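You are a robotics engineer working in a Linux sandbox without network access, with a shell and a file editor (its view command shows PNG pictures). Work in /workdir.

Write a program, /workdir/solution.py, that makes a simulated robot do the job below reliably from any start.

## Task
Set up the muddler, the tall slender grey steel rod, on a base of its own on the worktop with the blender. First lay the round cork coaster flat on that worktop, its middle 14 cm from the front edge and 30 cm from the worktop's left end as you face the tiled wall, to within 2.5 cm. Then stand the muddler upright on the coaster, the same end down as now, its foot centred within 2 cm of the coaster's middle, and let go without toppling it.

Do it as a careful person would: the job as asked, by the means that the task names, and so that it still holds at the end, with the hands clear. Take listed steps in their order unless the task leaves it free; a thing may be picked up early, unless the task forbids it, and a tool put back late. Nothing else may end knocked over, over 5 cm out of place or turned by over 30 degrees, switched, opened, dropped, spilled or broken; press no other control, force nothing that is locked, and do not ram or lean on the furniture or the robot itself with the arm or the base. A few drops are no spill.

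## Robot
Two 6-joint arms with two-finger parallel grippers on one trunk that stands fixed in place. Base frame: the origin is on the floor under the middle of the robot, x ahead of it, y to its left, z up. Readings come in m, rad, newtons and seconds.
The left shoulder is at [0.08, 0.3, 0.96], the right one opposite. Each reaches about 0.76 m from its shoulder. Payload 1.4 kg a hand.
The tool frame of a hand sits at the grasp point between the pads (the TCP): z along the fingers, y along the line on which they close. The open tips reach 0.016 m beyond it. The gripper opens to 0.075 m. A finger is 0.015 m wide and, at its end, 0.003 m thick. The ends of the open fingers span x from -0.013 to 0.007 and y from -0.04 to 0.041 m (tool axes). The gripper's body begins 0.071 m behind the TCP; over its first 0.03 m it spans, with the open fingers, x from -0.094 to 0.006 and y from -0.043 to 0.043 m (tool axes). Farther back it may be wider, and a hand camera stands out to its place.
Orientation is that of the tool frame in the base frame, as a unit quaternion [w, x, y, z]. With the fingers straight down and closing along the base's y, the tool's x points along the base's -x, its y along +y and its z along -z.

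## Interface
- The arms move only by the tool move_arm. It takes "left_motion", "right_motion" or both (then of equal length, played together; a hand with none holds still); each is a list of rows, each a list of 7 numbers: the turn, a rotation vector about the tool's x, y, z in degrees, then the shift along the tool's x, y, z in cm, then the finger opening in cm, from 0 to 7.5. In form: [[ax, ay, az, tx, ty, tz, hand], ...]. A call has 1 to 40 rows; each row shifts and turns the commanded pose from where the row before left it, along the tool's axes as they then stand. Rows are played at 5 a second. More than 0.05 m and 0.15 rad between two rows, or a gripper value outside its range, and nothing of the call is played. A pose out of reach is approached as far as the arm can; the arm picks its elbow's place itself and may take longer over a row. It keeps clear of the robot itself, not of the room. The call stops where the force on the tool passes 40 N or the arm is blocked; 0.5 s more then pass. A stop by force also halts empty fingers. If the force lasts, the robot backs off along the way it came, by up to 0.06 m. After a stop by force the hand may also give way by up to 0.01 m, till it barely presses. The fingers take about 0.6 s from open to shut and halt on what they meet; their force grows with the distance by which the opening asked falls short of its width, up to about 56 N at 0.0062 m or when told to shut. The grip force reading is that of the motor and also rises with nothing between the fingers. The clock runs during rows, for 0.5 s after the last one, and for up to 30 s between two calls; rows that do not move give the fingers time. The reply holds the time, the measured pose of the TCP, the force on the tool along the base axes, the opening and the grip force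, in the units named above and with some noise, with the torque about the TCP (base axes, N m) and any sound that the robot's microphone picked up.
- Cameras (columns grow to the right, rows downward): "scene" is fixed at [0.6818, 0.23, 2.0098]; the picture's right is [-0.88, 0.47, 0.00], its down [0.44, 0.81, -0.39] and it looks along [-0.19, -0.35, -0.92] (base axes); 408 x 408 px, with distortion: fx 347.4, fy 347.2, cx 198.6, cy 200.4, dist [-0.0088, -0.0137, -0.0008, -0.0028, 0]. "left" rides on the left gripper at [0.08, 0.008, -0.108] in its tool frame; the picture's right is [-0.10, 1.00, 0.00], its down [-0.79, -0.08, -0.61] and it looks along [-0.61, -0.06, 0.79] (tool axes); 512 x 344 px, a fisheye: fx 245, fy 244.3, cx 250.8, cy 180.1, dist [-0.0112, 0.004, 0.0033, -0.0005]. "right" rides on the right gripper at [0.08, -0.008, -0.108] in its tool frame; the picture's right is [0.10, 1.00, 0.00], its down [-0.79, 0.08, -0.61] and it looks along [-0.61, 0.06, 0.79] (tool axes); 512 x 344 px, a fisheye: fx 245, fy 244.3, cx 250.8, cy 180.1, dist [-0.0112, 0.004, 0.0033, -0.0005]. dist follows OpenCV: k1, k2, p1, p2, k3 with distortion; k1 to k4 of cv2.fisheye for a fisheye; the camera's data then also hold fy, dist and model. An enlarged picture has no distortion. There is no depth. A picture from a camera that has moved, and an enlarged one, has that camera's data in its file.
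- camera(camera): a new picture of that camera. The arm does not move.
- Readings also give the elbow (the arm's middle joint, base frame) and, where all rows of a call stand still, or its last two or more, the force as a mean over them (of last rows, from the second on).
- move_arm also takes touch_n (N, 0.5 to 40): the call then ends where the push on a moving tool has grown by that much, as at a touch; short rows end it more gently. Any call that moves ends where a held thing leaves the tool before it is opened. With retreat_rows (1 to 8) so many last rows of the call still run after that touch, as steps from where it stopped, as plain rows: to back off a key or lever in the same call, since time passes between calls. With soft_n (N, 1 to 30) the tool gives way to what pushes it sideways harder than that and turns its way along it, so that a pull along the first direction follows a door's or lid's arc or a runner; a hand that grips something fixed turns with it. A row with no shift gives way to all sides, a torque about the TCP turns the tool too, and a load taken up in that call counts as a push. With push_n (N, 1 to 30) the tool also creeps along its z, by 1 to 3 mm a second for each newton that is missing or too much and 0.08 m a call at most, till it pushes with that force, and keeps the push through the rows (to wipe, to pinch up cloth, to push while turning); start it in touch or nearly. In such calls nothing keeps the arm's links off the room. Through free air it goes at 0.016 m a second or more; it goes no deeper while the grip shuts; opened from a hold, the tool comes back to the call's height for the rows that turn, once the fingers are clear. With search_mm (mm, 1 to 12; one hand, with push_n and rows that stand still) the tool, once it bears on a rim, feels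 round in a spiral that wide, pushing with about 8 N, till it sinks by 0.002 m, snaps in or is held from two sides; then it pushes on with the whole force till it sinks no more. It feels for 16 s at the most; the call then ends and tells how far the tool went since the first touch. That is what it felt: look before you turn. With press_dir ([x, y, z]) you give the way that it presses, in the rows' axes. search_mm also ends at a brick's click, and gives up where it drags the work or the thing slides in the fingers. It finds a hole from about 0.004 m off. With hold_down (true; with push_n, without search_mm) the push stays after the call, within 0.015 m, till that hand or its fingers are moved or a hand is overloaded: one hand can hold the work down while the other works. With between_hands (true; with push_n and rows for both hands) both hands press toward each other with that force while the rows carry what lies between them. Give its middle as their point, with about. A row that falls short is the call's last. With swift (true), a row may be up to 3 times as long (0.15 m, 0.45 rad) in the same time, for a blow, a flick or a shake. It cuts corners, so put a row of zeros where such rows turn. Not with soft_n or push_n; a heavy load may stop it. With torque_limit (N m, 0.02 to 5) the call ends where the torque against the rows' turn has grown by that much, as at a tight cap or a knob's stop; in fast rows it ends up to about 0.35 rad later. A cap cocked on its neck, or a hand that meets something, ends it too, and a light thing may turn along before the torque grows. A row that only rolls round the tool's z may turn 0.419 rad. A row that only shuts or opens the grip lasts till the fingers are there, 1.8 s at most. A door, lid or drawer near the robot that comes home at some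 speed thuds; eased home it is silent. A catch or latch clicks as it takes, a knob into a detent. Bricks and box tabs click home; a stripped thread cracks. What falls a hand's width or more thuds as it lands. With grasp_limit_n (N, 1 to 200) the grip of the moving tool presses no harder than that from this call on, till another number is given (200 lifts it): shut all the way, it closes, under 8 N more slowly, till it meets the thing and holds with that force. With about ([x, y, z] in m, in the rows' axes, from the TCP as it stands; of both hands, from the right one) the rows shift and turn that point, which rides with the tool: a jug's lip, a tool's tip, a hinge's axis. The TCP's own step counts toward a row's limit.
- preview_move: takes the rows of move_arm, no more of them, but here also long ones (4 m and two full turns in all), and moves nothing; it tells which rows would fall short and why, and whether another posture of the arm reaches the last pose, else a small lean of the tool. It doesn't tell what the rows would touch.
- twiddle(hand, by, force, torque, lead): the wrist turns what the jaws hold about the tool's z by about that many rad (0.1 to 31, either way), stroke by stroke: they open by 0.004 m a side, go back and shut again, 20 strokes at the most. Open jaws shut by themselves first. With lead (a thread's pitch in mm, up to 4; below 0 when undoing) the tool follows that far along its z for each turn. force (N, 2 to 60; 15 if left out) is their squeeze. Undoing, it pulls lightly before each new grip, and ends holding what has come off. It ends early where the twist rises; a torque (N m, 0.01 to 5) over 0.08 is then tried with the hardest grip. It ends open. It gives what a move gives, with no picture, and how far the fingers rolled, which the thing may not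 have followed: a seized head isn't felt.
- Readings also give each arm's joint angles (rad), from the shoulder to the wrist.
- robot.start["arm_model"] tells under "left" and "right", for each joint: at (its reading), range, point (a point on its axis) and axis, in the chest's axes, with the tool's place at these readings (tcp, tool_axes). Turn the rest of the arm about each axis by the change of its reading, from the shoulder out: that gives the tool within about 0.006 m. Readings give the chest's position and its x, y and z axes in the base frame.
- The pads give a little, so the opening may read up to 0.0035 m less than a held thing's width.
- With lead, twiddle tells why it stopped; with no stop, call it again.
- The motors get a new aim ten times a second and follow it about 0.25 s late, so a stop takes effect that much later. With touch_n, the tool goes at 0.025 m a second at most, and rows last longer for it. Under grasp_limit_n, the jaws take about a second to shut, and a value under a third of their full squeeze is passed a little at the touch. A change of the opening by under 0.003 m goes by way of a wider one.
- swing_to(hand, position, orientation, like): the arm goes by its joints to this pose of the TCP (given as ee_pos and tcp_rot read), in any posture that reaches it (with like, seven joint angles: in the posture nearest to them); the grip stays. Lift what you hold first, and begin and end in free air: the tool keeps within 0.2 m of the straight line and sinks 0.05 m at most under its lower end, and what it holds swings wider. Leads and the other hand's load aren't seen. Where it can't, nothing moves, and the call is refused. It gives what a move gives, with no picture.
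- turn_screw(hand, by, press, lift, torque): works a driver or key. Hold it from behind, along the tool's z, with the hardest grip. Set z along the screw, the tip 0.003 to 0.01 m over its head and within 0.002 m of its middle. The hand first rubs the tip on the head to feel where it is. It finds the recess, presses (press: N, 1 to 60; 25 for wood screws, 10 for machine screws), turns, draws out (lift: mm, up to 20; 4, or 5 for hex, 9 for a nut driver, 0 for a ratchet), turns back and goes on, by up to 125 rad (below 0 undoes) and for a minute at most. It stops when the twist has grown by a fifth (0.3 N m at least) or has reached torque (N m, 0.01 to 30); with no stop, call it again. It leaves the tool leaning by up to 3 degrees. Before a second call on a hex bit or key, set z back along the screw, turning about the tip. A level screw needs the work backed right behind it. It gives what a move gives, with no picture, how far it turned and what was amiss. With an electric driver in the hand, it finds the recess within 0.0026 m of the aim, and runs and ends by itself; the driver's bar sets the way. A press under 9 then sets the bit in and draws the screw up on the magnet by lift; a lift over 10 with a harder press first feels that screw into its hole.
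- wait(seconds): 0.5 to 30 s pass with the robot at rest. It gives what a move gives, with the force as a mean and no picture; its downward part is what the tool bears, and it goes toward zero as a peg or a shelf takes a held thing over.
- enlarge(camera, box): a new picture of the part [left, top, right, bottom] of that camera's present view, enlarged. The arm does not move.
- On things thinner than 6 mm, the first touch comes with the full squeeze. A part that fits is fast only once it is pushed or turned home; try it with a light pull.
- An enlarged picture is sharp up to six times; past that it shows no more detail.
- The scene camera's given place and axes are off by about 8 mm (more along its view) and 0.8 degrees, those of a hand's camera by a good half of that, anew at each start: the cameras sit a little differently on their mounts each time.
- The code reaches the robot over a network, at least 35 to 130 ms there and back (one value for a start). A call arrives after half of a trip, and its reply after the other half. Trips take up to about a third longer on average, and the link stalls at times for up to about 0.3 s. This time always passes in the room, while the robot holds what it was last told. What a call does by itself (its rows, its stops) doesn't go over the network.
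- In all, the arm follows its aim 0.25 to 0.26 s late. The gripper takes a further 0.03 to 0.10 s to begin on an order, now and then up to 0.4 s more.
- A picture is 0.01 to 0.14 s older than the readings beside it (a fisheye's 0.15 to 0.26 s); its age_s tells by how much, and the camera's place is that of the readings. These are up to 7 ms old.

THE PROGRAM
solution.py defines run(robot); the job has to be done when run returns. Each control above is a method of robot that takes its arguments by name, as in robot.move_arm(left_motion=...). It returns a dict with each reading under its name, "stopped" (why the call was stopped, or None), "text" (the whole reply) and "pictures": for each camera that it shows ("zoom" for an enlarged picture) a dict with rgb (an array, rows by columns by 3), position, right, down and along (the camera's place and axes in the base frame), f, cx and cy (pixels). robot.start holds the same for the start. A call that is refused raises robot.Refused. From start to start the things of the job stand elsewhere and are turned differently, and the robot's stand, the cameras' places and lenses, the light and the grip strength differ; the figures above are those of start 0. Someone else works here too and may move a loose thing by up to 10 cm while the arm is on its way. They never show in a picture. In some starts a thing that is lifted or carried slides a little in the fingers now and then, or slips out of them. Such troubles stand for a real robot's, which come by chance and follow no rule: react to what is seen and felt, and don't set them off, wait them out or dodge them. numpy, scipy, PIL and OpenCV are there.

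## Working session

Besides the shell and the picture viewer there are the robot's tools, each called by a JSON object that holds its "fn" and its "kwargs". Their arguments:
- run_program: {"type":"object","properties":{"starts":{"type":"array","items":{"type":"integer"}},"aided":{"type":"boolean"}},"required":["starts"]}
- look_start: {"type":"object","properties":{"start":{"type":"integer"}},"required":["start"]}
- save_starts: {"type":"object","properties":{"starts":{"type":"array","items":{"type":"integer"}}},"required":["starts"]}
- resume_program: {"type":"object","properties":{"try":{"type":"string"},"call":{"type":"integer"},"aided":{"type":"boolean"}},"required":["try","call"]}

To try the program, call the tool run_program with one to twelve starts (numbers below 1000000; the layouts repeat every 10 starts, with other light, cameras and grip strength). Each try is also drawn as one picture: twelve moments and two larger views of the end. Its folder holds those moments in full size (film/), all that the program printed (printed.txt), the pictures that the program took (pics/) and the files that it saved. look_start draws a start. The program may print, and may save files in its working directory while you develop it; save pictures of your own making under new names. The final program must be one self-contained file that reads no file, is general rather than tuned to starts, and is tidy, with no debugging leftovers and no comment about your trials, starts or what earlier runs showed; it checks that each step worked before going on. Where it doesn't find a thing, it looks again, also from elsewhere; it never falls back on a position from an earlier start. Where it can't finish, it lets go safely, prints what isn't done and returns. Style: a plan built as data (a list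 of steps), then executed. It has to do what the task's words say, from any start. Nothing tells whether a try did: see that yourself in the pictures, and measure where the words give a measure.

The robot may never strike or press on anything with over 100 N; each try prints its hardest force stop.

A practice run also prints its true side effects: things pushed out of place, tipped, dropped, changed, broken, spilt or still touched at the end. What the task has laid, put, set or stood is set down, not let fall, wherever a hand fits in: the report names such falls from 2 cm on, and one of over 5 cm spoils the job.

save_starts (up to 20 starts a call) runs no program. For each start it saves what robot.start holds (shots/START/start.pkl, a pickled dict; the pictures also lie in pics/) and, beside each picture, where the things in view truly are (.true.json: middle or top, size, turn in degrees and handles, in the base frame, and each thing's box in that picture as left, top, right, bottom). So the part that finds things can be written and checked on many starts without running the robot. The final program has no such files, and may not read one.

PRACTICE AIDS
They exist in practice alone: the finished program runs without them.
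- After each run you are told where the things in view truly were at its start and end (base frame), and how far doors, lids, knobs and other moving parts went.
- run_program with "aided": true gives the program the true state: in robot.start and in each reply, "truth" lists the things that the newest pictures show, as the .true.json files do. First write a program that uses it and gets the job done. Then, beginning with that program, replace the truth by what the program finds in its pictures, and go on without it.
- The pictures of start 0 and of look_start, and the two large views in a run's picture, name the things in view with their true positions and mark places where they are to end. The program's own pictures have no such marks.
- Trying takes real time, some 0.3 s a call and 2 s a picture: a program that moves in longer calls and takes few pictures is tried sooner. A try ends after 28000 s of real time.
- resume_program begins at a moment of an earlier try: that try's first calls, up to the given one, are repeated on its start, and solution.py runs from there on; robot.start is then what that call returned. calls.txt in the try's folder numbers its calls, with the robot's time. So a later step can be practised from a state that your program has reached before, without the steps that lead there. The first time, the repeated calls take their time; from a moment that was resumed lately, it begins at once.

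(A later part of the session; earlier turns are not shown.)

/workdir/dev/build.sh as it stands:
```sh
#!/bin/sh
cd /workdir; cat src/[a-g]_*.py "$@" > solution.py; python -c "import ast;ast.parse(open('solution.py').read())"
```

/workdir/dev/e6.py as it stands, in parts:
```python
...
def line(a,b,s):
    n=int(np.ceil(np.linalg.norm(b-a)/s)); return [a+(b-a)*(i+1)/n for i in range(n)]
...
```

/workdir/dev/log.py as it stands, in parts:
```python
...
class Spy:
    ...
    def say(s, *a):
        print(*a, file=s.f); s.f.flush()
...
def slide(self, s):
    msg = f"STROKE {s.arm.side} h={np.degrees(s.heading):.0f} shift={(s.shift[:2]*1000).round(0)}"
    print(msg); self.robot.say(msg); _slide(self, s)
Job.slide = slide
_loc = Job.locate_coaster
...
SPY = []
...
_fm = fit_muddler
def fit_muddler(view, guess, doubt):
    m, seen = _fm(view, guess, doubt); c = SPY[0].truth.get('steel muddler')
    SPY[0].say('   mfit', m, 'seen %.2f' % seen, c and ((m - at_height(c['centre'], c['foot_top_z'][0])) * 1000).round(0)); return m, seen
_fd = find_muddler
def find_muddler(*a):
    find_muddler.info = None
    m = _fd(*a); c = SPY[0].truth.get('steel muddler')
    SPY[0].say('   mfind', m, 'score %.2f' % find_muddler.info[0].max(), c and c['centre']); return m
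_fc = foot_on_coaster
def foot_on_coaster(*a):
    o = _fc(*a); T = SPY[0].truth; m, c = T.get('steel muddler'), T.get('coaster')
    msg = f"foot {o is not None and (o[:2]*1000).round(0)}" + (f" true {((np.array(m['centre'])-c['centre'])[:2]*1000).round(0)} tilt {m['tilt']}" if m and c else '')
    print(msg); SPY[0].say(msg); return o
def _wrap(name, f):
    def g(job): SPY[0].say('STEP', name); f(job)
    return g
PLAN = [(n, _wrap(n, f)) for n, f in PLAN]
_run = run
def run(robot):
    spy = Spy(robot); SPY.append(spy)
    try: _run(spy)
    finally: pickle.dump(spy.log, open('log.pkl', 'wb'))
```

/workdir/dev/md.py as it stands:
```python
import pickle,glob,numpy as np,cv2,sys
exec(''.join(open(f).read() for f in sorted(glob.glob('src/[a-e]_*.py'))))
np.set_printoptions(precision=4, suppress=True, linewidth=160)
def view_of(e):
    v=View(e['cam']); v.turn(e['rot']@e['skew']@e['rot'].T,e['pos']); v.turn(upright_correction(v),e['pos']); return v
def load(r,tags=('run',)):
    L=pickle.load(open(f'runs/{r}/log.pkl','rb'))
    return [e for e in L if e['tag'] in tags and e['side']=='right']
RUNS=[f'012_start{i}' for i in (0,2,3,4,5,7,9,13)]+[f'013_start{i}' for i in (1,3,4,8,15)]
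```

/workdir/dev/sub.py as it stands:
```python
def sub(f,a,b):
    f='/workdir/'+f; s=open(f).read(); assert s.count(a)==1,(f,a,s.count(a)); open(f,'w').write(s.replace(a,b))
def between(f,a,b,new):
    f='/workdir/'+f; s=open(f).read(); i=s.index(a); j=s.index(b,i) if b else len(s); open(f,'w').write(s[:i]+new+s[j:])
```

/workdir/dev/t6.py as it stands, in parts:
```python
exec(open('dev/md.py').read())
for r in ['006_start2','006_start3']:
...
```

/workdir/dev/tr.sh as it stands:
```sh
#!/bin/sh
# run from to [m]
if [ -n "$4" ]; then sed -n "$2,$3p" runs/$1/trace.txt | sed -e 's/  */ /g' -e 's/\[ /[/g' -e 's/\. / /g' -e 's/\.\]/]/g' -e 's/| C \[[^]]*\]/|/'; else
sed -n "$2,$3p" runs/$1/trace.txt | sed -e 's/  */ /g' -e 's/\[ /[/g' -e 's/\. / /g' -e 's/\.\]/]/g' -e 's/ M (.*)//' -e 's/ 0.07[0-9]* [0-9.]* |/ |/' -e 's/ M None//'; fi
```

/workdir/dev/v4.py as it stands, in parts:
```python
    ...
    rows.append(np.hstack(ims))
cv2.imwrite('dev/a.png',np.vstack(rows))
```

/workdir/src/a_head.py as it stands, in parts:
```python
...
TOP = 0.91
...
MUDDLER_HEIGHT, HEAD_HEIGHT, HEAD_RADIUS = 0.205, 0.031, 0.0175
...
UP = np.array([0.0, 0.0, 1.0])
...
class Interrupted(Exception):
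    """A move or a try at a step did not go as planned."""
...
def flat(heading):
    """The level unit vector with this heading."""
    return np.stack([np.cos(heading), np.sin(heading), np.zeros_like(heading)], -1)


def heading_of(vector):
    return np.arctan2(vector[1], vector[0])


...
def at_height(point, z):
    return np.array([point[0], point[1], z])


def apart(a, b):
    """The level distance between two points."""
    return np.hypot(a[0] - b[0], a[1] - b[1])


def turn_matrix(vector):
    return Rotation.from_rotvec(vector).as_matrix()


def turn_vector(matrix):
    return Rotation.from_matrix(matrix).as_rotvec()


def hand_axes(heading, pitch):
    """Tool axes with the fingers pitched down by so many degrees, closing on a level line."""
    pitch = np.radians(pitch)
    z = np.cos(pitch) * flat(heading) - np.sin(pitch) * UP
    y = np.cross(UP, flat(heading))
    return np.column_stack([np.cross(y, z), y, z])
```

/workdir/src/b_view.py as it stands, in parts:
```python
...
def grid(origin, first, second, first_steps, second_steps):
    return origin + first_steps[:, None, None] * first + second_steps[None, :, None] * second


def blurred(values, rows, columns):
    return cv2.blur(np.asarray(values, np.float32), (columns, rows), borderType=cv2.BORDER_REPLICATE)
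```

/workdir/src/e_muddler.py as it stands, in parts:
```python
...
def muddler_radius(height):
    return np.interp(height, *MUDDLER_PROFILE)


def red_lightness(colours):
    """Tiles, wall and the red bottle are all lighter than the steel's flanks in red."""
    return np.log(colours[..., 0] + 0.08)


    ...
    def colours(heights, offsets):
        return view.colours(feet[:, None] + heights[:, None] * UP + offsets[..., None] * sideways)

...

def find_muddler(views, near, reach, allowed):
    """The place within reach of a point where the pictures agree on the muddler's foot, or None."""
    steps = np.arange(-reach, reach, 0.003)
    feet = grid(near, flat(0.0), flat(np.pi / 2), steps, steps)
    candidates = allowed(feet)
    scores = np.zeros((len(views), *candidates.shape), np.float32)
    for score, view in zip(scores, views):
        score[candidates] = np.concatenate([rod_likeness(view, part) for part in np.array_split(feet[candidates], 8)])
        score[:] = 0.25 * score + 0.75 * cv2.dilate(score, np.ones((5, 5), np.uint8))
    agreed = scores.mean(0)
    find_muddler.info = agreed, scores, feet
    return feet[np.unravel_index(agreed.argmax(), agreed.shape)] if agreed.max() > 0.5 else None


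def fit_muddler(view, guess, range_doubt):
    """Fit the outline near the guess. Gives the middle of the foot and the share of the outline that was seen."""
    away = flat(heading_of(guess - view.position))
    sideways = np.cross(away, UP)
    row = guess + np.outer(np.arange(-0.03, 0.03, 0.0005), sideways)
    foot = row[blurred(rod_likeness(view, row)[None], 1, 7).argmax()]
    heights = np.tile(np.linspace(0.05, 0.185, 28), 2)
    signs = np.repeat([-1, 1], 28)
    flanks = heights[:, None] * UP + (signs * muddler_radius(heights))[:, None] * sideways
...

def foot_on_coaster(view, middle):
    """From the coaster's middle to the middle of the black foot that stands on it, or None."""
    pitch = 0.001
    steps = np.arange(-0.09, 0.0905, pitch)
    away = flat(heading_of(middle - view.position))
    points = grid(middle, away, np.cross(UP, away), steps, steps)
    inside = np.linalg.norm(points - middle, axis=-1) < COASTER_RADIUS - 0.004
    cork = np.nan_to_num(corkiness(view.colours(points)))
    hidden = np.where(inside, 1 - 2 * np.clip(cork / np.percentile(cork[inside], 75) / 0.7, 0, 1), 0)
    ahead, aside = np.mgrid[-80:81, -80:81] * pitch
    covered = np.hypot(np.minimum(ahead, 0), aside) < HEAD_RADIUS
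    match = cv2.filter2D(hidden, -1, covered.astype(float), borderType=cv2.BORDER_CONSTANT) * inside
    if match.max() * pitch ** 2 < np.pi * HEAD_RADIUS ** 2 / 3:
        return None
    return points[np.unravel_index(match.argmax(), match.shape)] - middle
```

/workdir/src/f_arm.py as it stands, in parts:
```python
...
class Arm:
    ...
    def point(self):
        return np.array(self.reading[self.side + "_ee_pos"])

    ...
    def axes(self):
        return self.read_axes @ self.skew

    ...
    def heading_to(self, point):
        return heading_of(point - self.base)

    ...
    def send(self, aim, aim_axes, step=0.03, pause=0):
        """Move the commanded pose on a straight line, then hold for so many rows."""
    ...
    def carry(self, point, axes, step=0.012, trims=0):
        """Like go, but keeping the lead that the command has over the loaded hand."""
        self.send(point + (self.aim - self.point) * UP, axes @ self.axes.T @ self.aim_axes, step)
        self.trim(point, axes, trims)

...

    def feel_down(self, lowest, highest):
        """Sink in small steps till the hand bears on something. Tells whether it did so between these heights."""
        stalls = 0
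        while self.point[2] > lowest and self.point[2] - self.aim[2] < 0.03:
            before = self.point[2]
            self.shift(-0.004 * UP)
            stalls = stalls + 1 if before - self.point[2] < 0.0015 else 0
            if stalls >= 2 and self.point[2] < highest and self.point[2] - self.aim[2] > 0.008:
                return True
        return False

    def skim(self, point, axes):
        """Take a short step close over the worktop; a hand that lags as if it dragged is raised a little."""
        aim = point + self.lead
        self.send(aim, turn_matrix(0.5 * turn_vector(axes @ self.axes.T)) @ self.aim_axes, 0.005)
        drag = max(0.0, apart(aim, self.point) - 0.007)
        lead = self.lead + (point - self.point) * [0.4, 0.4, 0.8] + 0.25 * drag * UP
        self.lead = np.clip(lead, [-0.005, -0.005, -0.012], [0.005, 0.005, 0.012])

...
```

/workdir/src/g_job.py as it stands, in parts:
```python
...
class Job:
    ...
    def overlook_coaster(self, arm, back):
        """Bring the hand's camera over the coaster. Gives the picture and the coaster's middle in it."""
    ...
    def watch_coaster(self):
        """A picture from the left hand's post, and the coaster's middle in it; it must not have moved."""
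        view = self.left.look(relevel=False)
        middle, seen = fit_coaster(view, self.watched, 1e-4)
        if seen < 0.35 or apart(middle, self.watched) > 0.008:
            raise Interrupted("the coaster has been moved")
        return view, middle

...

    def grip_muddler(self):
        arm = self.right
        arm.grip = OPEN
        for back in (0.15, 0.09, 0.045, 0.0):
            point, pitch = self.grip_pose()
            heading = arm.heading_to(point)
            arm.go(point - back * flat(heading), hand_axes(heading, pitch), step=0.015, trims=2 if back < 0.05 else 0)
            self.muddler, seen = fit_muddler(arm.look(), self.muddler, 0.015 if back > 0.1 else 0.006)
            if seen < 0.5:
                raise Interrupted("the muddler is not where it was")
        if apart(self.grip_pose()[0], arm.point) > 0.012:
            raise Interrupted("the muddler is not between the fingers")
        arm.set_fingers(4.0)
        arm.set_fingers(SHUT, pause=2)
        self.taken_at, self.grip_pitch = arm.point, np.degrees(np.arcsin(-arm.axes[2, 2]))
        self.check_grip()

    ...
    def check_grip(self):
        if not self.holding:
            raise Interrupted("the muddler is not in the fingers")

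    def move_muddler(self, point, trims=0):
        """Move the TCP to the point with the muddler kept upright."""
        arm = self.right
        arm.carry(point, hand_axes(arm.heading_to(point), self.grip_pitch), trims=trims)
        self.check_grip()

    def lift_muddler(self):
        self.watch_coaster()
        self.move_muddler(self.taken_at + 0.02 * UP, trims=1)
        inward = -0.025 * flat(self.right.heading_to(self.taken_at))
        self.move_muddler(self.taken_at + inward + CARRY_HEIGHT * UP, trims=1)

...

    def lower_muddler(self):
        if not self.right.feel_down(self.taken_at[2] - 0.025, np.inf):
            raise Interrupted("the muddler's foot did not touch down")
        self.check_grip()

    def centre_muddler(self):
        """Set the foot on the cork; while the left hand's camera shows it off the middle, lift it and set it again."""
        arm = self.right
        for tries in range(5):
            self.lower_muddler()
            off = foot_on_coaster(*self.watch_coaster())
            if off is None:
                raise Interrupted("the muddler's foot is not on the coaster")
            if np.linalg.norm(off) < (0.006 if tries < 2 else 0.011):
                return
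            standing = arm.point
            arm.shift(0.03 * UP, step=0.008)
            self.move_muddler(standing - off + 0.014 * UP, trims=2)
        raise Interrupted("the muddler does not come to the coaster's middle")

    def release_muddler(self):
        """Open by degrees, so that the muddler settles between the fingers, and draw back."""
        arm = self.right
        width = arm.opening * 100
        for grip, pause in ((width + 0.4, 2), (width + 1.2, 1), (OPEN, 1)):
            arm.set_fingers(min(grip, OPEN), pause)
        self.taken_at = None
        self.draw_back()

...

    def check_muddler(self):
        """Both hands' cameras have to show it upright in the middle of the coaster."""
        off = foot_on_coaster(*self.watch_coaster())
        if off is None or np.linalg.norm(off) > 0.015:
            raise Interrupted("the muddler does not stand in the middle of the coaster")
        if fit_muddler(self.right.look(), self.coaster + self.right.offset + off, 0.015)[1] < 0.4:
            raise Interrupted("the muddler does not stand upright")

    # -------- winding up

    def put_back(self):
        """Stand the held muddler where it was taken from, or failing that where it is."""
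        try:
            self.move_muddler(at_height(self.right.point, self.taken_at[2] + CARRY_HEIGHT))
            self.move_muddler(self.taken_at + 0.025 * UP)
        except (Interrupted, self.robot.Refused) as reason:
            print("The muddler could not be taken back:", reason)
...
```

```bash
cd /workdir && python - <<'EOF'
exec(open('/workdir/dev/sub.py').read())
between('src/f_arm.py',"    def feel_down","    def skim",'''    def feel_down(self, lowest, highest=np.inf, axes=None):
        """Sink in small steps till the hand bears on something. Tells whether it did so between these heights.

        With axes, the hand keeps that orientation while the wrist is relieved of its load.
        """
        stalls = 0
        while self.point[2] > lowest and self.point[2] - self.aim[2] < 0.03:
            before = self.point[2]
            turn = np.zeros(3) if axes is None else turn_vector(axes @ self.axes.T)
            self.send(self.aim - 0.004 * UP, turn_matrix(turn) @ self.aim_axes)
            stalls = stalls + 1 if before - self.point[2] < 0.0015 else 0
            if stalls >= 2 and self.point[2] < highest and self.point[2] - self.aim[2] > 0.008:
                return True
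        return False

''')
between('src/g_job.py',"    def move_muddler","    def lift_muddler",'''    def upright_at(self, point):
        """The right hand's orientation that holds the muddler upright at this point."""
        return hand_axes(self.right.heading_to(point), self.grip_pitch)

    def move_muddler(self, point, trims=0):
        self.right.carry(point, self.upright_at(point), trims=trims)
        self.check_grip()

''')
between('src/g_job.py',"    def lower_muddler","    def release_muddler",'''    def lower_muddler(self):
        if not self.right.feel_down(self.taken_at[2] - 0.025, axes=self.upright_at(self.right.point)):
            raise Interrupted("the muddler's foot did not touch down")

    def centre_muddler(self):
        """Set the foot on the cork; while the left hand's camera shows it off the middle, lift it and set it again."""
        arm = self.right
        for tries in range(5):
            hanging = arm.aim, arm.aim_axes
            self.lower_muddler()
            self.check_grip()
            off = foot_on_coaster(*self.watch_coaster())
            if off is None:
                raise Interrupted("the muddler's foot is not on the coaster")
            if np.linalg.norm(off) < (0.007 if tries < 2 else 0.011):
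                return
            standing = arm.point
            arm.send(*hanging, step=0.01)
            self.move_muddler(standing - off + 0.014 * UP, trims=2)
        raise Interrupted("the muddler does not come to the coaster's middle")

''')
between('src/g_job.py',"    def check_muddler","    # -------- winding up",'''    def check_muddler(self):
        """From both sides it has to hide just the strip of cork behind the coaster's middle."""
        for view, middle in (self.watch_coaster(), self.overlook_coaster(self.right, 0.17)):
            off = foot_on_coaster(view, middle)
            if off is None or np.linalg.norm(off) > 0.016:
                raise Interrupted("the muddler does not stand in the middle of the coaster")

''')
sub('src/g_job.py',"        self.right.feel_down(self.taken_at[2] - 0.025, np.inf)\n","        self.lower_muddler()\n")
between('src/e_muddler.py',"    if match.max() * pitch",None,'''    unexplained = (np.maximum(hidden, 0).sum() - match.max()) / inside.sum()
    foot_on_coaster.info = match.max() * pitch ** 2 / (np.pi * HEAD_RADIUS ** 2), unexplained
    if match.max() * pitch ** 2 < np.pi * HEAD_RADIUS ** 2 / 3:
        return None
    return points[np.unravel_index(match.argmax(), match.shape)] - middle
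''')
sub('src/e_muddler.py',"if agreed.max() > 0.5 else","if agreed.max() > 0.6 else")
sub('dev/log.py',"""    msg = f"foot {o is not None and (o[:2]*1000).round(0)}" + (""","""    msg = f"foot {o is not None and (o[:2]*1000).round(0)} {np.round(foot_on_coaster.info, 2)}" + (""")
sub('dev/log.py',"    print(msg); SPY[0].say(msg); return o","    o is not None and print(msg); SPY[0].say(msg); return o")
sub('dev/log.py',"    print(msg); self.robot.say(msg)\nJob.locate","    self.robot.say(msg)\nJob.locate")
EOF
dev/build.sh dev/log.py
```

```text
(no output)
```

{"fn": "run_program", "kwargs": {"starts": [20,22,23,25,26,27,28,29], "aided": true}}

```text
start 20: the program ran to its end; ended at 148 s after 147 calls; force stops 0; side effects: none; picture: runs/016_start20/film.png
truly, at the start (base frame, m): coaster middle [0.455, 0.157, 0.913], turned -144.0 degrees; left back bar worktop top [0.688, -0.073, 0.91], turned -90.0 degrees; steel muddler middle [0.635, -0.365, 1.012], turned 38.0 degrees; sponge middle [0.49, -0.23, 0.926]; blender speed dial middle [0.619, 0.004, 0.995], turned to 0.0 degrees (shut 0.0, open 120.0); blender middle [0.71, 0.02, 0.985], turned -80.0 degrees
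truly, at the end (base frame, m): coaster middle [0.513, -0.073, 0.913], turned -140.0 degrees; left back bar worktop top [0.688, -0.073, 0.91], turned -90.0 degrees; steel muddler middle [0.516, -0.072, 1.018], turned 71.0 degrees; sponge middle [0.49, -0.23, 0.926]; blender speed dial middle [0.619, 0.004, 0.995], turned to 0.0 degrees (shut 0.0, open 120.0)
truly, parts that move: blender speed dial turns from 0 (shut) to 120 (open) degrees: 0 at the start, 0 to 0 on the way, 0 at the end; back bar cupboard door turns from 0 (shut) to 94 (open) degrees: 0 at the start, 0 to 0 on the way, 0 at the end; tap spout turns from 0 (shut) to 60 (open) degrees: 0 at the start, 0 to 0 on the way, 0 at the end
STROKE left h=5 shift=[  64. -228.]
foot [6. 0.] [1.54 0.  ] true [1. 0.] tilt 1
foot [ 5. -0.] [1.5  0.01] true [3. 1.] tilt 0
foot [7. 2.] [1.15 0.  ] true [3. 1.] tilt 0
Done: the muddler stands on the coaster.

start 22: the program ran to its end; ended at 289 s after 320 calls; force stops 0; side effects: none; picture: runs/016_start22/film.png
truly, at the start (base frame, m): coaster middle [0.448, 0.124, 0.913], turned 1.0 degrees; left back bar worktop top [0.688, -0.073, 0.91], turned -90.0 degrees; steel muddler middle [0.615, -0.331, 1.012], turned 26.0 degrees; sponge middle [0.49, -0.23, 0.926]; blender speed dial middle [0.619, 0.004, 0.995], turned to 0.0 degrees (shut 0.0, open 120.0); blender middle [0.71, 0.02, 0.985], turned -80.0 degrees
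truly, at the end (base frame, m): coaster middle [0.522, -0.065, 0.913], turned -15.0 degrees; left back bar worktop top [0.688, -0.073, 0.91], turned -90.0 degrees; steel muddler middle [0.517, -0.065, 1.018], turned 57.0 degrees; sponge middle [0.49, -0.23, 0.926]; blender speed dial middle [0.619, 0.004, 0.995], turned to 0.0 degrees (shut 0.0, open 120.0)
truly, parts that move: blender speed dial turns from 0 (shut) to 120 (open) degrees: 0 at the start, 0 to 0 on the way, 0 at the end; back bar cupboard door turns from 0 (shut) to 94 (open) degrees: 0 at the start, 0 to 0 on the way, 0 at the end; tap spout turns from 0 (shut) to 60 (open) degrees: 0 at the start, 0 to 0 on the way, 0 at the end
STROKE left h=10 shift=[  71. -195.]
STROKE left h=-35 shift=[-14. -22.]
STROKE right h=40 shift=[-26.  27.]
STROKE right h=20 shift=[  7. -27.]
foot [12.  6.] [1.44 0.  ] true [6. 7.] tilt 1
foot [-2. -1.] [1.58 0.  ] true [-7.  1.] tilt 1
foot [-1. -2.] [1.56 0.  ] true [-5.  0.] tilt 0
foot [-2.  1.] [1.65 0.  ] true [-5.  0.] tilt 0
Done: the muddler stands on the coaster.

start 23: the program ran to its end; ended at 210 s after 202 calls; force stops 0; side effects: none; picture: runs/016_start23/film.png
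truly, at the start (base frame, m): coaster middle [0.377, 0.234, 0.913], turned 180.0 degrees; left back bar worktop top [0.638, -0.023, 0.91], turned -90.0 degrees; steel muddler middle [0.683, -0.154, 1.012], turned 130.0 degrees; sponge middle [0.44, -0.18, 0.926]; blender speed dial middle [0.569, 0.054, 0.995], turned to 0.0 degrees (shut 0.0, open 120.0); blender middle [0.66, 0.07, 0.985], turned -80.0 degrees; blender jug middle [0.664, 0.045, 1.163], turned -80.0 degrees
truly, at the end (base frame, m): coaster middle [0.464, -0.026, 0.913], turned -177.0 degrees; left back bar worktop top [0.638, -0.023, 0.91], turned -90.0 degrees; steel muddler middle [0.467, -0.025, 1.018], turned 152.0 degrees; sponge middle [0.44, -0.18, 0.926]; blender speed dial middle [0.569, 0.054, 0.995], turned to 0.0 degrees (shut 0.0, open 120.0); blender jug middle [0.664, 0.045, 1.163], turned -80.0 degrees; blender middle [0.66, 0.07, 0.985], turned -80.0 degrees
truly, parts that move: blender speed dial turns from 0 (shut) to 120 (open) degrees: 0 at the start, 0 to 0 on the way, 0 at the end; back bar cupboard door turns from 0 (shut) to 94 (open) degrees: 0 at the start, 0 to 0 on the way, 0 at the end
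STROKE left h=15 shift=[  87. -255.]
Looking for the coaster again: the coaster has been moved
STROKE left h=20 shift=[  80. -180.]
STROKE left h=-35 shift=[ 7. 10.]
Looking for the coaster again: the coaster is no longer at the fingertips
foot [ 5. -0.] [1.13 0.  ] true [-1.  0.] tilt 2
foot [ 6. -1.] [1.12 0.  ] true [3. 1.] tilt 0
foot [7. 4.] [0.92 0.  ] true [3. 1.] tilt 0
Done: the muddler stands on the coaster.

start 25: the program ran to its end; ended at 232 s after 256 calls; force stops 0; side effects: none; picture: runs/016_start25/film.png
truly, at the start (base frame, m): coaster middle [0.536, 0.185, 0.913], turned -41.0 degrees; left back bar worktop top [0.738, -0.023, 0.91], turned -90.0 degrees; steel muddler middle [0.707, -0.119, 1.012], turned -36.0 degrees; sponge middle [0.54, -0.18, 0.926]
truly, at the end (base frame, m): coaster middle [0.576, -0.026, 0.913], turned -54.0 degrees; left back bar worktop top [0.738, -0.023, 0.91], turned -90.0 degrees; steel muddler middle [0.572, -0.023, 1.018], turned -19.0 degrees; sponge middle [0.54, -0.18, 0.926]; blender speed dial middle [0.669, 0.054, 0.995], turned to 0.0 degrees (shut 0.0, open 120.0)
truly, parts that move: blender speed dial turns from 0 (shut) to 120 (open) degrees: 0 at the start, 0 to 0 on the way, 0 at the end; back bar cupboard door turns from 0 (shut) to 94 (open) degrees: 0 at the start, 0 to 0 on the way, 0 at the end
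STROKE left h=5 shift=[  31. -206.]
Looking for the coaster again: the coaster has been moved
STROKE left h=-15 shift=[ -48. -186.]
STROKE right h=30 shift=[-13.  16.]
foot [ 8. -2.] [1.27 0.  ] true [ 2. -4.] tilt 2
foot [-2.  3.] [1.58 0.  ] true [-8.  0.] tilt 2
foot [-1.  2.] [1.57 0.  ] true [-4.  3.] tilt 0
foot [-1.  5.] [1.27 0.  ] true [-4.  3.] tilt 0
Done: the muddler stands on the coaster.

start 26: the program ran to its end; ended at 237 s after 243 calls; force stops 0; side effects: none; picture: runs/016_start26/film.png
truly, at the start (base frame, m): coaster middle [0.416, 0.167, 0.913], turned 107.0 degrees; left back bar worktop top [0.638, -0.073, 0.91], turned -90.0 degrees; steel muddler middle [0.615, -0.369, 1.012], turned 63.0 degrees; sponge middle [0.44, -0.23, 0.926]; blender speed dial middle [0.569, 0.004, 0.995], turned to 0.0 degrees (shut 0.0, open 120.0)
truly, at the end (base frame, m): coaster middle [0.468, -0.066, 0.913], turned 83.0 degrees; left back bar worktop top [0.638, -0.073, 0.91], turned -90.0 degrees; steel muddler middle [0.466, -0.066, 1.018], turned 100.0 degrees; sponge middle [0.44, -0.23, 0.926]; blender speed dial middle [0.569, 0.004, 0.995], turned to 0.0 degrees (shut 0.0, open 120.0)
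truly, parts that move: blender speed dial turns from 0 (shut) to 120 (open) degrees: 0 at the start, 0 to 0 on the way, 0 at the end; back bar cupboard door turns from 0 (shut) to 94 (open) degrees: 0 at the start, 0 to 0 on the way, 0 at the end; tap spout turns from 0 (shut) to 60 (open) degrees: 0 at the start, 0 to 0 on the way, 0 at the end; tap lever turns from 0 (shut) to 40 (open) degrees: 0 at the start, 0 to 0 on the way, 0 at the end
STROKE left h=10 shift=[  54. -236.]
STROKE right h=40 shift=[-28.  32.]
STROKE right h=25 shift=[ 10. -25.]
foot [ 9. 11.] [1.51 0.  ] true [5. 6.] tilt 2
foot [1. 1.] [1.47 0.  ] true [-3. -2.] tilt 1
foot [-1. -1.] [1.48 0.  ] true [-2.  0.] tilt 0
foot [0. 1.] [1.27 0.  ] true [-2.  0.] tilt 0
Done: the muddler stands on the coaster.

start 27: the program ran to its end; ended at 266 s after 258 calls; force stops 0; side effects: none; picture: runs/016_start27/film.png
truly, at the start (base frame, m): coaster middle [0.453, -0.029, 0.913], turned -23.0 degrees; left back bar worktop top [0.688, -0.073, 0.91], turned -90.0 degrees; steel muddler middle [0.675, -0.155, 1.012], turned -126.0 degrees; sponge middle [0.49, -0.23, 0.926]; blender speed dial middle [0.619, 0.004, 0.995], turned to 0.0 degrees (shut 0.0, open 120.0); blender middle [0.71, 0.02, 0.985], turned -80.0 degrees
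truly, at the end (base frame, m): coaster middle [0.506, -0.073, 0.913], turned -21.0 degrees; left back bar worktop top [0.688, -0.073, 0.91], turned -90.0 degrees; steel muddler middle [0.505, -0.074, 1.018], turned -114.0 degrees; sponge middle [0.49, -0.23, 0.926]; blender speed dial middle [0.619, 0.004, 0.995], turned to 0.0 degrees (shut 0.0, open 120.0)
truly, parts that move: blender speed dial turns from 0 (shut) to 120 (open) degrees: 0 at the start, 0 to 0 on the way, 0 at the end; back bar cupboard door turns from 0 (shut) to 94 (open) degrees: 0 at the start, 0 to 0 on the way, 0 at the end
STROKE right h=40 shift=[ 67. -41.]
Looking for the coaster again: the coaster has been moved
STROKE left h=-40 shift=[34. 39.]
Looking for the coaster again: the coaster is no longer at the fingertips
STROKE left h=-40 shift=[32. 35.]
Looking for the coaster again: the coaster is no longer at the fingertips
STROKE left h=-45 shift=[31. 29.]
Looking for the coaster again: the coaster is no longer at the fingertips
foot [15.  8.] [1.29 0.  ] true [8. 8.] tilt 3
foot [-1.  1.] [1.56 0.  ] true [-7.  0.] tilt 3
foot [ 1. -2.] [1.44 0.  ] true [-1. -1.] tilt 0
foot [3. 1.] [1.22 0.  ] true [-1. -1.] tilt 0
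Done: the muddler stands on the coaster.

start 28: the program ran to its end; ended at 309 s after 309 calls; force stops 0; side effects: none; picture: runs/016_start28/film.png
truly, at the start (base frame, m): coaster middle [0.565, 0.207, 0.913], turned 100.0 degrees; left back bar worktop top [0.738, -0.023, 0.91], turned -90.0 degrees; steel muddler middle [0.716, -0.307, 1.012], turned 160.0 degrees; sponge middle [0.54, -0.18, 0.926]
truly, at the end (base frame, m): coaster middle [0.584, -0.018, 0.913], turned 87.0 degrees; left back bar worktop top [0.738, -0.023, 0.91], turned -90.0 degrees; steel muddler middle [0.577, -0.015, 1.018], turned -170.0 degrees; sponge middle [0.54, -0.18, 0.926]
truly, parts that move: blender speed dial turns from 0 (shut) to 120 (open) degrees: 0 at the start, 0 to 0 on the way, 0 at the end; back bar cupboard door turns from 0 (shut) to 94 (open) degrees: 0 at the start, 0 to 0 on the way, 0 at the end; tap spout turns from 0 (shut) to 60 (open) degrees: 0 at the start, 0 to 0 on the way, 0 at the end
STROKE left h=0 shift=[   3. -227.]
Looking for the coaster again: the coaster is no longer at the fingertips
STROKE left h=0 shift=[   2. -214.]
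STROKE right h=15 shift=[-6. 29.]
Looking for the coaster again: the coaster is no longer at the fingertips
STROKE right h=15 shift=[-7. 29.]
foot [17.  3.] [1.21 0.  ] true [9. 4.] tilt 2
foot [-2.  1.] [1.61 0.  ] true [-10.   1.] tilt 2
foot [-1.  1.] [1.59 0.  ] true [-7.  3.] tilt 0
foot [-3.  7.] [1.35 0.  ] true [-7.  3.] tilt 0
Done: the muddler stands on the coaster.

start 29: the program ran to its end; ended at 323 s after 297 calls; force stops 0; side effects: none; picture: runs/016_start29/film.png
truly, at the start (base frame, m): coaster middle [0.489, 0.008, 0.913], turned 151.0 degrees; left back bar worktop top [0.688, -0.073, 0.91], turned -90.0 degrees; steel muddler middle [0.623, -0.263, 1.012], turned 103.0 degrees; sponge middle [0.49, -0.23, 0.926]; blender speed dial middle [0.619, 0.004, 0.995], turned to 0.0 degrees (shut 0.0, open 120.0); blender middle [0.71, 0.02, 0.985], turned -80.0 degrees
truly, at the end (base frame, m): coaster middle [0.526, -0.068, 0.913], turned 155.0 degrees; left back bar worktop top [0.688, -0.073, 0.91], turned -90.0 degrees; steel muddler middle [0.52, -0.067, 1.018], turned 126.0 degrees; sponge middle [0.49, -0.23, 0.926]; blender speed dial middle [0.619, 0.004, 0.995], turned to 0.0 degrees (shut 0.0, open 120.0)
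truly, parts that move: blender speed dial turns from 0 (shut) to 120 (open) degrees: 0 at the start, 0 to 0 on the way, 0 at the end; back bar cupboard door turns from 0 (shut) to 94 (open) degrees: 0 at the start, 0 to 0 on the way, 0 at the end
STROKE right h=25 shift=[ 33. -84.]
Could not grip the muddler: the muddler is not where it was
Could not grip the muddler: the muddler is not where it was
Could not grip the muddler: the muddler is not where it was
Could not grip the muddler: the muddler is not where it was
foot [14. 10.] [1.21 0.  ] true [10.  9.] tilt 1
foot [-4.  2.] [1.43 0.  ] true [-7.  0.] tilt 0
foot [-4.  0.] [1.41 0.  ] true [-6.  1.] tilt 0
foot [-4.  3.] [1.17 0.  ] true [-6.  1.] tilt 0
Done: the muddler stands on the coaster.
```

```bash
cd /workdir && grep -E "mfit|mfind|STEP grip" runs/016_start29/trace.txt | cut -c1-100; grep -h mfit runs/016_start2[0-8]/trace.txt | awk '{printf "%s ", $0~/seen/ ? gensub(/.*seen ([0-9.]+) (.*)/,"\\1\\2",1) : ""} NR%4==0{print ""}' | sed 's/\. / /g;s/  */ /g'; cat > dev/s.sh <<'EOF'
#!/bin/sh
# run, stroke number, lines: compact stroke trace
n=$(grep -n STROKE runs/$1/trace.txt | sed -n "$2p" | cut -d: -f1)
dev/tr.sh $1 $n $((n+$3)) | grep -v PICTURE | cut -c1-150 | sed -e 's/ 0.0[0-9]* [0-9.]* |/ |/' -e 's/ F \[[^]]*\]//' -e 's/^\([0-9]*\) \([lr]\) [0-9.]* /\1\2/'
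EOF
chmod +x dev/s.sh; dev/s.sh 016_start22 1 95 | tail -52
```

```text
   mfind [ 0.628 -0.261  0.91 ] score 0.94 [0.623, -0.263, 1.012]
STEP grip the muddler
   mfit [ 0.6049 -0.2631  0.9134] seen 0.45 [-18.  -0.   3.]
   mfind [ 0.631 -0.261  0.91 ] score 0.95 [0.623, -0.263, 1.012]
STEP grip the muddler
   mfit [ 0.6054 -0.2624  0.9135] seen 0.48 [-18.   1.   3.]
   mfind [ 0.634 -0.261  0.91 ] score 0.94 [0.623, -0.263, 1.012]
STEP grip the muddler
   mfit [ 0.6053 -0.2626  0.9137] seen 0.45 [-18.   0.   4.]
   mfind [ 0.628 -0.261  0.91 ] score 0.95 [0.623, -0.263, 1.012]
STEP grip the muddler
   mfit [ 0.6046 -0.2635  0.9133] seen 0.43 [-18.  -1.   3.]
   mfind [ 0.628 -0.261  0.91 ] score 0.94 [0.623, -0.263, 1.012]
STEP grip the muddler
   mfit [ 0.6032 -0.2633  0.913 ] seen 0.50 [-20.  -0.   3.]
   mfit [ 0.6108 -0.2623  0.9159] seen 0.68 [-12.   1.   6.]
   mfit [ 0.6129 -0.2604  0.9164] seen 0.70 [-10.   3.   6.]
   mfit [ 0.6183 -0.2596  0.9336] seen 0.91 [-5.  3. 24.]
1.00[ 3 -2 -12.] 1.00[ 4 0 -12.] 1.00[ 5 -1 -13.] 1.00[ 6 -2 -14.] 
1.00[-13 0 13.] 1.00[-12 1 14.] 1.00[-12 1 14.] 1.00[-11 1 13.] 
0.80[-1 -1 -3.] 0.79[-2 -0 -0.] 0.70[-2 1 -2.] 0.77[-3 -0 0.] 
0.96[8 1 7.] 0.93[8 3 8.] 0.86[ 8 4 10.] 0.68[13 7 -5.] 
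0.98[ 2 -2 5.] 0.98[ 3 -1 5.] 1.00[ 4 -1 5.] 1.00[ 4 -2 3.] 
0.75[-6 7 9.] 0.93[-24 2 16.] 0.95[-23 1 16.] 0.84[-22 -1 16.] 
1.00[ 2 -1 5.] 1.00[1 2 5.] 0.98[2 4 6.] 0.95[4 4 1.] 
39l[0.4072 0.1795 0.9303] lag [-4 5 2] | C [0.45, 0.123] 
40l[0.4091 0.1748 0.9302] lag [-6 9 0] | C [0.45, 0.123] 
 fit [0.4425 0.1167 0.9229] seen 0.79 [-7 -6 7]
43l[0.4201 0.1491 0.9303] lag [-5 7 -1] | C [0.456, 0.112] 
 fit [0.458 0.0995 0.9207] seen 0.71 [1 -12 5]
46l[0.4402 0.1295 0.9305] lag [-2 4 -0] | C [0.471, 0.089] 
 fit [0.4685 0.0785 0.9219] seen 0.74 [-2 -11 6]
49l[0.4519 0.1062 0.9318] lag [-1 1 1] | C [0.482, 0.066] 
 fit [0.4783 0.0556 0.9219] seen 0.72 [-4 -10 6]
52l[0.4617 0.0846 0.9306] lag [-1 1 1] | C [0.492, 0.044] 
 fit [0.4878 0.0335 0.9223] seen 0.71 [-4 -11 6]
55l[0.4709 0.0626 0.9314] lag [-1 0 1] | C [0.501, 0.022] 
 fit [0.4965 0.0118 0.9227] seen 0.74 [-5 -10 7]
58l[0.4814 0.0431 0.9317] lag [-1 1 1] | C [0.509, 0.002] 
 fit [0.5031 -0.0074 0.9233] seen 0.72 [-6 -9 7]
61l[0.4884 0.0238 0.9335] lag [-1 1 3] | C [0.517, -0.017] 
 fit [0.5101 -0.0263 0.9236] seen 0.72 [-7 -9 8]
65l[0.4991 0.0054 0.9325] lag [-1 1 3] | C [0.524, -0.036] 
 fit [0.5171 -0.0458 0.924 ] seen 0.75 [-7 -10 8]
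69l[0.5127 -0.0141 0.9337] lag [-1 1 4] | C [0.531, -0.058] 
 fit [0.5223 -0.0659 0.9246] seen 0.79 [-9 -8 9]
73l[0.5199 -0.0227 0.9339] lag [-0 1 4] | C [0.534, -0.067] 
 fit [0.5239 -0.0752 0.9246] seen 0.81 [-10 -8 9]
77l[0.5102 -0.0137 0.9536] lag [-2 -1 -10] | C [0.534, -0.067] 
78l[0.4915 -0.0002 0.9878] lag [1 -0 -7] | C [0.534, -0.067] 
79l[0.3012 0.2989 1.0954] lag [1 -1 5] | C [0.534, -0.067] 
 fit [0.5509 -0.0911 0.916 ] seen 1.00 [17 -24 0]
coaster off [14 2] true [16 6]
STROKE left h=-35 shift=[-14 -22]
81l[0.4929 -0.0508 1.0107] lag [1 1 5] | C [0.534, -0.067] 
 fit [0.5271 -0.0677 0.9253] seen 1.00 [-7 -1 9]
84l[0.5151 -0.0629 0.9717] lag [-4 -1 4] | C [0.534, -0.067] 
85l[0.5169 -0.0639 0.9702] lag [-2 -2 7] | C [0.534, -0.067] 
86l[0.5168 -0.064 0.9638] lag [-2 -2 4] | C [0.534, -0.067] 
87l[0.5164 -0.0637 0.9574] lag [-2 -2 2] | C [0.534, -0.067] 
88l[0.5163 -0.0636 0.9517] lag [-3 -2 0] | C [0.534, -0.067] 
89l[0.5169 -0.064 0.9477] lag [-2 -2 0] | C [0.534, -0.067] 
90l[0.5166 -0.0636 0.9433] lag [-2 -2 -0] | C [0.534, -0.067] 
91l[0.517 -0.0644 0.9392] lag [-2 -2 -0] | C [0.534, -0.067] 
92l[0.5185 -0.0653 0.9389] lag [-0 -3 4] | C [0.534, -0.068] 
93l[0.5206 -0.0671 0.9388] lag [2 -5 7] | C [0.535, -0.069] 
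94l[0.522 -0.0681 0.9388] lag [3 -6 11] | C [0.537, -0.069] 
 fit [0.5318 -0.0689 0.9254] seen 0.78 [-5 0 9]
97l[0.5211 -0.068 0.9651] lag [-1 0 4] | C [0.536, -0.069] 
98l[0.5611 -0.004 0.952 ] lag [-2 -1 -2] | C [0.536, -0.069] 
99l[0.5609 -0.0035 0.9389] lag [-2 -1 -6] | C [0.536, -0.069] 
100l[0.561 -0.0038 0.936 ] lag [-2 -1 -7] | C [0.536, -0.069] 
101l[0.5614 -0.0041 0.9352] lag [-3 -2 -7] | C [0.536, -0.069] 
102l[0.5601 -0.0055 0.9335] lag [-2 0 -7] | C [0.536, -0.069] 
103l[0.5562 -0.0114 0.9333] lag [-2 0 -8] | C [0.536, -0.069] 
104l[0.553 -0.0169 0.9336] lag [-2 1 -9] | C [0.536, -0.069] 
 fit [0.5324 -0.0728 0.9246] seen 0.78 [-4 -4 9]
```

```bash
cd /workdir && cat > dev/v5.py <<'EOF'
exec(open('dev/md.py').read())
row=[]
for r in sys.argv[1:]:
    for e in load(r,('grip_muddler',))[-4:]:
        v=view_of(e); m=at_height(e['truth']['steel muddler']['centre'],TOP)
        f,seen=fit_muddler(v,m,0.015)
        side=flat(heading_of(f-v.position)-np.pi/2)
        im=np.nan_to_num(v.colours(grid(f,UP,side,np.arange(0.24,-0.02,-0.0003),np.arange(-0.036,0.036,0.0003))))
        im=np.ascontiguousarray(np.uint8(im[...,::-1]*255))
        for h in np.linspace(0.05,0.185,28):
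            for s in(-1,1): cv2.circle(im,(int((0.036+s*muddler_radius(h))/0.0003),int((0.24-h)/0.0003)),1,(0,255,0),-1)
        for h in (HEAD_HEIGHT,0.205): cv2.line(im,(100,int((0.24-h)/0.0003)),(140,int((0.24-h)/0.0003)),(0,255,0))
        cv2.putText(im,'%.2f %d'%(seen,(apart(f,v.position)-apart(m,v.position))*1000),(5,15),0,0.5,(255,0,0),1)
        row.append(im)
cv2.imwrite('dev/a.png',np.hstack(row))
EOF
python dev/v5.py 016_start29 016_start27
```

```text
(no output)
```

View /workdir/dev/a.png

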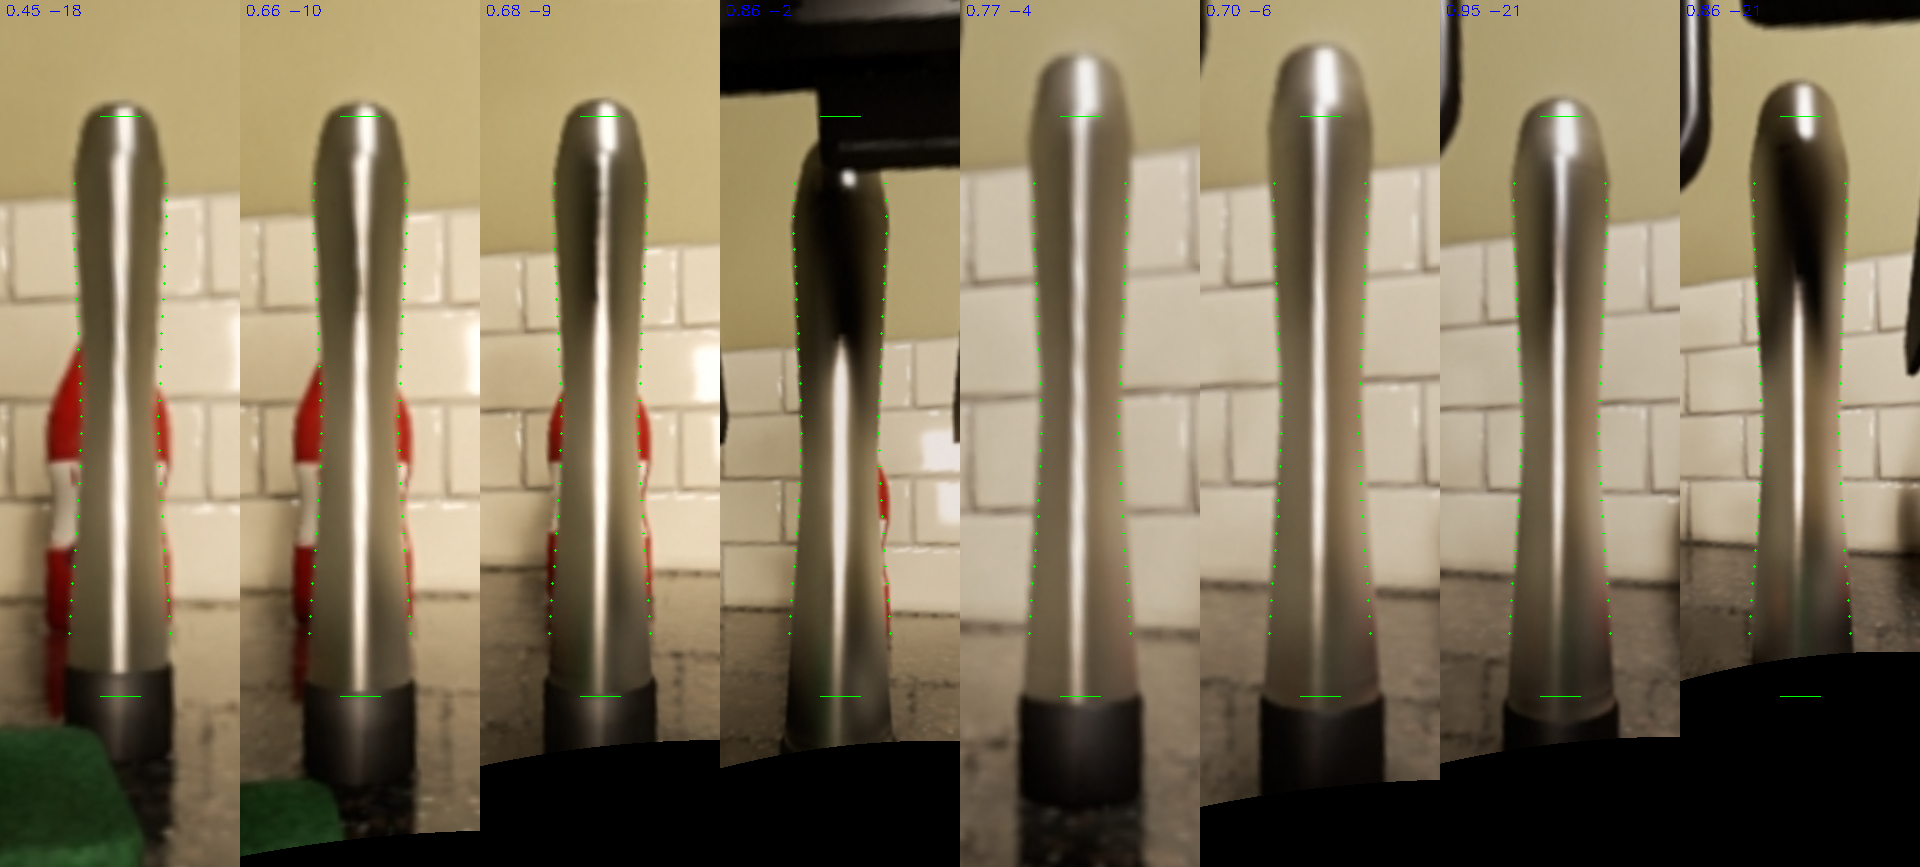

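```bash
cd /workdir && python - <<'EOF'
exec(open('/workdir/dev/sub.py').read())
between('src/e_muddler.py',"def red_lightness","def find_muddler",'''def steel_edge(inside, outside, full):
    """How plainly (-1 to 1) grey steel ends against something lighter or redder; full is the step that counts whole."""
    (red_in, green_in, _), (red_out, green_out, _) = (np.moveaxis(np.log(c + 0.08), -1, 0) for c in (inside, outside))
    step = np.maximum(red_out - red_in, (red_out - green_out) - (red_in - green_in) - 0.05)
    return np.nan_to_num(np.tanh(step / full) * (red_in - green_in < 0.55))


def rod_likeness(view, feet):
    """For a row of places on the worktop: how much the picture looks as if the muddler stood there (0 to 1)."""
    away = (feet - view.position) * [1, 1, 0]
    distance = np.linalg.norm(away, axis=-1, keepdims=True)
    sideways = np.cross(away / distance, UP)[:, None]
    margin = 1.8 * distance / view.focal[0]

    def colours(heights, offsets):
        return view.colours(feet[:, None] + heights[:, None] * UP + offsets[..., None] * sideways)

    def flank(sign):
        heights = np.linspace(0.07, 0.18, 12)
        return steel_edge(*(colours(heights, sign * (muddler_radius(heights) + gap)) for gap in (-margin, margin)), 0.15)

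    def band(height):
        return colours(np.full(5, height), np.linspace(-0.011, 0.011, 5)[None])

    shaft = np.minimum(flank(-1), flank(1)).mean(1)
    ends = steel_edge(band(0.175), band(0.235), 0.15)[:, [0, -1]].min(1)
    black_head = steel_edge(1.3 * band(0.015), band(0.06), 0.15).mean(1)
    return np.maximum(shaft, 0) * (0.2 + 0.5 * np.maximum(ends, 0) + 0.3 * np.maximum(black_head, 0))


''')
between('src/e_muddler.py',"def fit_muddler","def foot_on_coaster",'''def fit_muddler(view, guess, doubt):
    """Fit the outline near the guess, whose distance and height may be off by the doubt.

    Gives the middle of the foot and the share of the flanks that was seen.
    """
    away = flat(heading_of(guess - view.position))
    sideways = np.cross(away, UP)
    heights, signs = np.tile(np.linspace(0.05, 0.185, 20), 2)[:, None], np.repeat([-1, 1], 20)[:, None]
    pair = np.array([[-1], [1]])
    flanks = heights * UP + signs * muddler_radius(heights) * sideways
    shoulders = (MUDDLER_HEIGHT - 0.003) * UP + 0.0085 * pair * sideways - 0.004 * away
    collar = HEAD_HEIGHT * UP + 0.008 * pair * sideways - 0.0145 * away
    outline = np.vstack([flanks, shoulders, collar])
    outward = np.vstack([signs * sideways, 0.8 * UP + 0.6 * pair * sideways, UP, UP])
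    weights = np.append(np.full(40, 1 / 40), np.full(4, 0.1))
    pixel = apart(guess, view.position) / view.focal[0]

    def edges(feet, margin):
        return steel_edge(*(view.colours(feet[:, None] + outline + gap * outward) for gap in (-margin, margin)), 0.4)

    row = guess + np.outer(np.arange(-0.03, 0.03, 0.0005), sideways)
    foot = row[blurred(rod_likeness(view, row)[None], 1, 7).argmax()]
    for across, along, margin in ((0.003, doubt, 1.6 * pixel), (0.001, doubt / 6, 1.1 * pixel)):
        steps = np.meshgrid(np.linspace(-across, across, 9), *[np.linspace(-along, along, 25)] * 2)
        feet = foot + np.stack(steps, -1).reshape(-1, 3) @ [sideways, away, UP]
        strain = (((feet - guess) @ np.column_stack([away, UP]) / doubt) ** 2).sum(1)
        foot = feet[(edges(feet, margin) @ weights - 0.02 * strain).argmax()]
    return foot, np.mean(edges(foot[None], 1.6 * pixel)[0, :40] > 0.25)


''')
EOF
cat > dev/t7.py <<'EOF'
exec(open('dev/md.py').read())
import time
R=sorted(glob.glob('runs/01[5-9]_*')+glob.glob('runs/0[2-9]*_*'))
if len(sys.argv)>1: R=[r for r in R if any(a in r for a in sys.argv[1:])]
A=[]
for r in R:
    E=load(r[5:],('grip_muddler',))[-4:]
    if len(E)<4 or 'steel muddler' not in E[0]['truth']: continue
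    g=at_height(E[0]['truth']['steel muddler']['centre'],TOP)+[0.006,0.004,0]; s=r[5:]; row=[]; t=time.time()
    for e,doubt in zip(E,(0.03,0.012,0.006,0.004)):
        v=view_of(e); m=at_height(e['truth']['steel muddler']['centre'],TOP); a=flat(heading_of(m-v.position))
        g,seen=fit_muddler(v,g,doubt); d=g-m; row.append(d@a*1000)
        s+=f" | {d@a*1000:3.0f},{d@np.cross(a,UP)*1000:2.0f},{d[2]*1000:3.0f} s{seen:.2f}"
    print(s,'%.1fs'%(time.time()-t)); A.append(row)
print(np.mean(A,0))
EOF
python dev/t7.py; python dev/t5.py 2>&1 | cut -c1-100
```

```text
015_start1 |  -4,-2,-11 s1.00 |  -4,-1,-11 s1.00 |  -3,-1,-11 s0.97 |  -2,-1, -9 s1.00 1.3s
015_start4 |   5, 7,  0 s1.00 |   5, 6,  2 s1.00 |   6, 6,  2 s1.00 |   6, 7,  7 s0.93 1.5s
015_start5 |  -7, 2,  8 s1.00 |  -6, 1,  8 s0.95 |  -5, 1,  9 s0.90 |  -3,-0, 11 s0.80 1.4s
016_start20 |   0, 2,-11 s1.00 |   2,-0,-12 s1.00 |   3, 0,-12 s1.00 |   4, 2,-13 s1.00 1.6s
016_start22 | -14, 0, 14 s1.00 | -14,-0, 15 s1.00 | -13,-0, 15 s1.00 | -13,-1, 15 s0.97 1.2s
016_start23 |  -6, 1, -3 s0.88 |  -5,-0,  0 s0.85 |  -3,-1, -2 s0.78 |  -3,-1, -1 s0.88 1.4s
016_start25 |   4, 2,  7 s0.95 |   5, 0,  9 s0.90 |   6,-1,  9 s0.85 |  10,-2,  7 s0.78 1.3s
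016_start26 |  -1, 2,  6 s1.00 |   1, 1,  6 s1.00 |   2, 1,  6 s1.00 |   5, 1,  8 s1.00 1.2s
016_start27 | -26,-7, 15 s0.97 | -25,-7, 17 s0.97 | -24,-6, 17 s0.95 | -22,-5, 20 s0.80 1.3s
016_start28 |  -2, 1,  6 s1.00 |  -1,-1,  7 s1.00 |  -0,-4,  8 s0.97 |   2,-4, 10 s0.95 1.4s
016_start29 |  -5,-2, 12 s1.00 |  -5,-2, 11 s0.97 |  -4,-4, 12 s0.93 |  -2,-4, 13 s0.95 1.4s
[-5.1271 -4.3305 -3.3517 -1.605 ]
012_start0   1.9s best 0.87 rival 0.53 blender 0.32 per-view [0.9  0.91 0.97] err [-8. -2.] | -1,-2,
012_start2   1.9s best 0.95 rival 0.57 blender 0.46 per-view [0.99 0.99 0.92] err [12. -3.] | 11,-2,
012_start3   1.9s best 0.93 rival 0.57 blender 0.48 per-view [0.95 0.93 0.98] err [ 2. -4.] | 6,2,-1
012_start4   1.7s best 0.97 rival 0.57 blender 0.45 per-view [0.99 0.97 0.98] err [ 9. -4.] | 5,5,4 
012_start5   1.5s best 0.96 rival 0.78 blender 0.49 per-view [0.99 0.95 0.98] err [15. -3.] | -4,2,9
012_start7   1.8s best 0.92 rival 0.58 blender 0.48 per-view [0.96 0.91 0.93] err [9. 7.] | 7,-7,7 s
012_start9   1.7s best 0.95 rival 0.58 blender 0.45 per-view [1.   0.95 0.96] err [4. 1.] | -7,0,4 s
012_start13  1.9s best 0.90 rival 0.55 blender 0.41 per-view [0.86 0.94 0.96] err [-1. -7.] | 3,3,-1
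013_start1   1.7s best 0.84 rival 0.45 blender 0.34 per-view [0.93 0.98 0.91] err [-7. -2.] | -4,-2,
013_start3   1.9s best 0.94 rival 0.58 blender 0.49 per-view [0.97 0.93 0.98] err [-1. -7.] | 6,2,-1
013_start4   1.9s best 0.96 rival 0.52 blender 0.42 per-view [0.96 0.98 0.94] err [ 6. -4.] | 13,4,-
013_start8   2.0s best 0.95 rival 0.54 blender 0.46 per-view [0.99 0.99 0.97] err [-3. -1.] | -4,-5,
013_start15  1.9s best 0.91 rival 0.71 blender 0.67 per-view [0.98 0.89 0.96] err [12.  0.] | 1,-3,9
```

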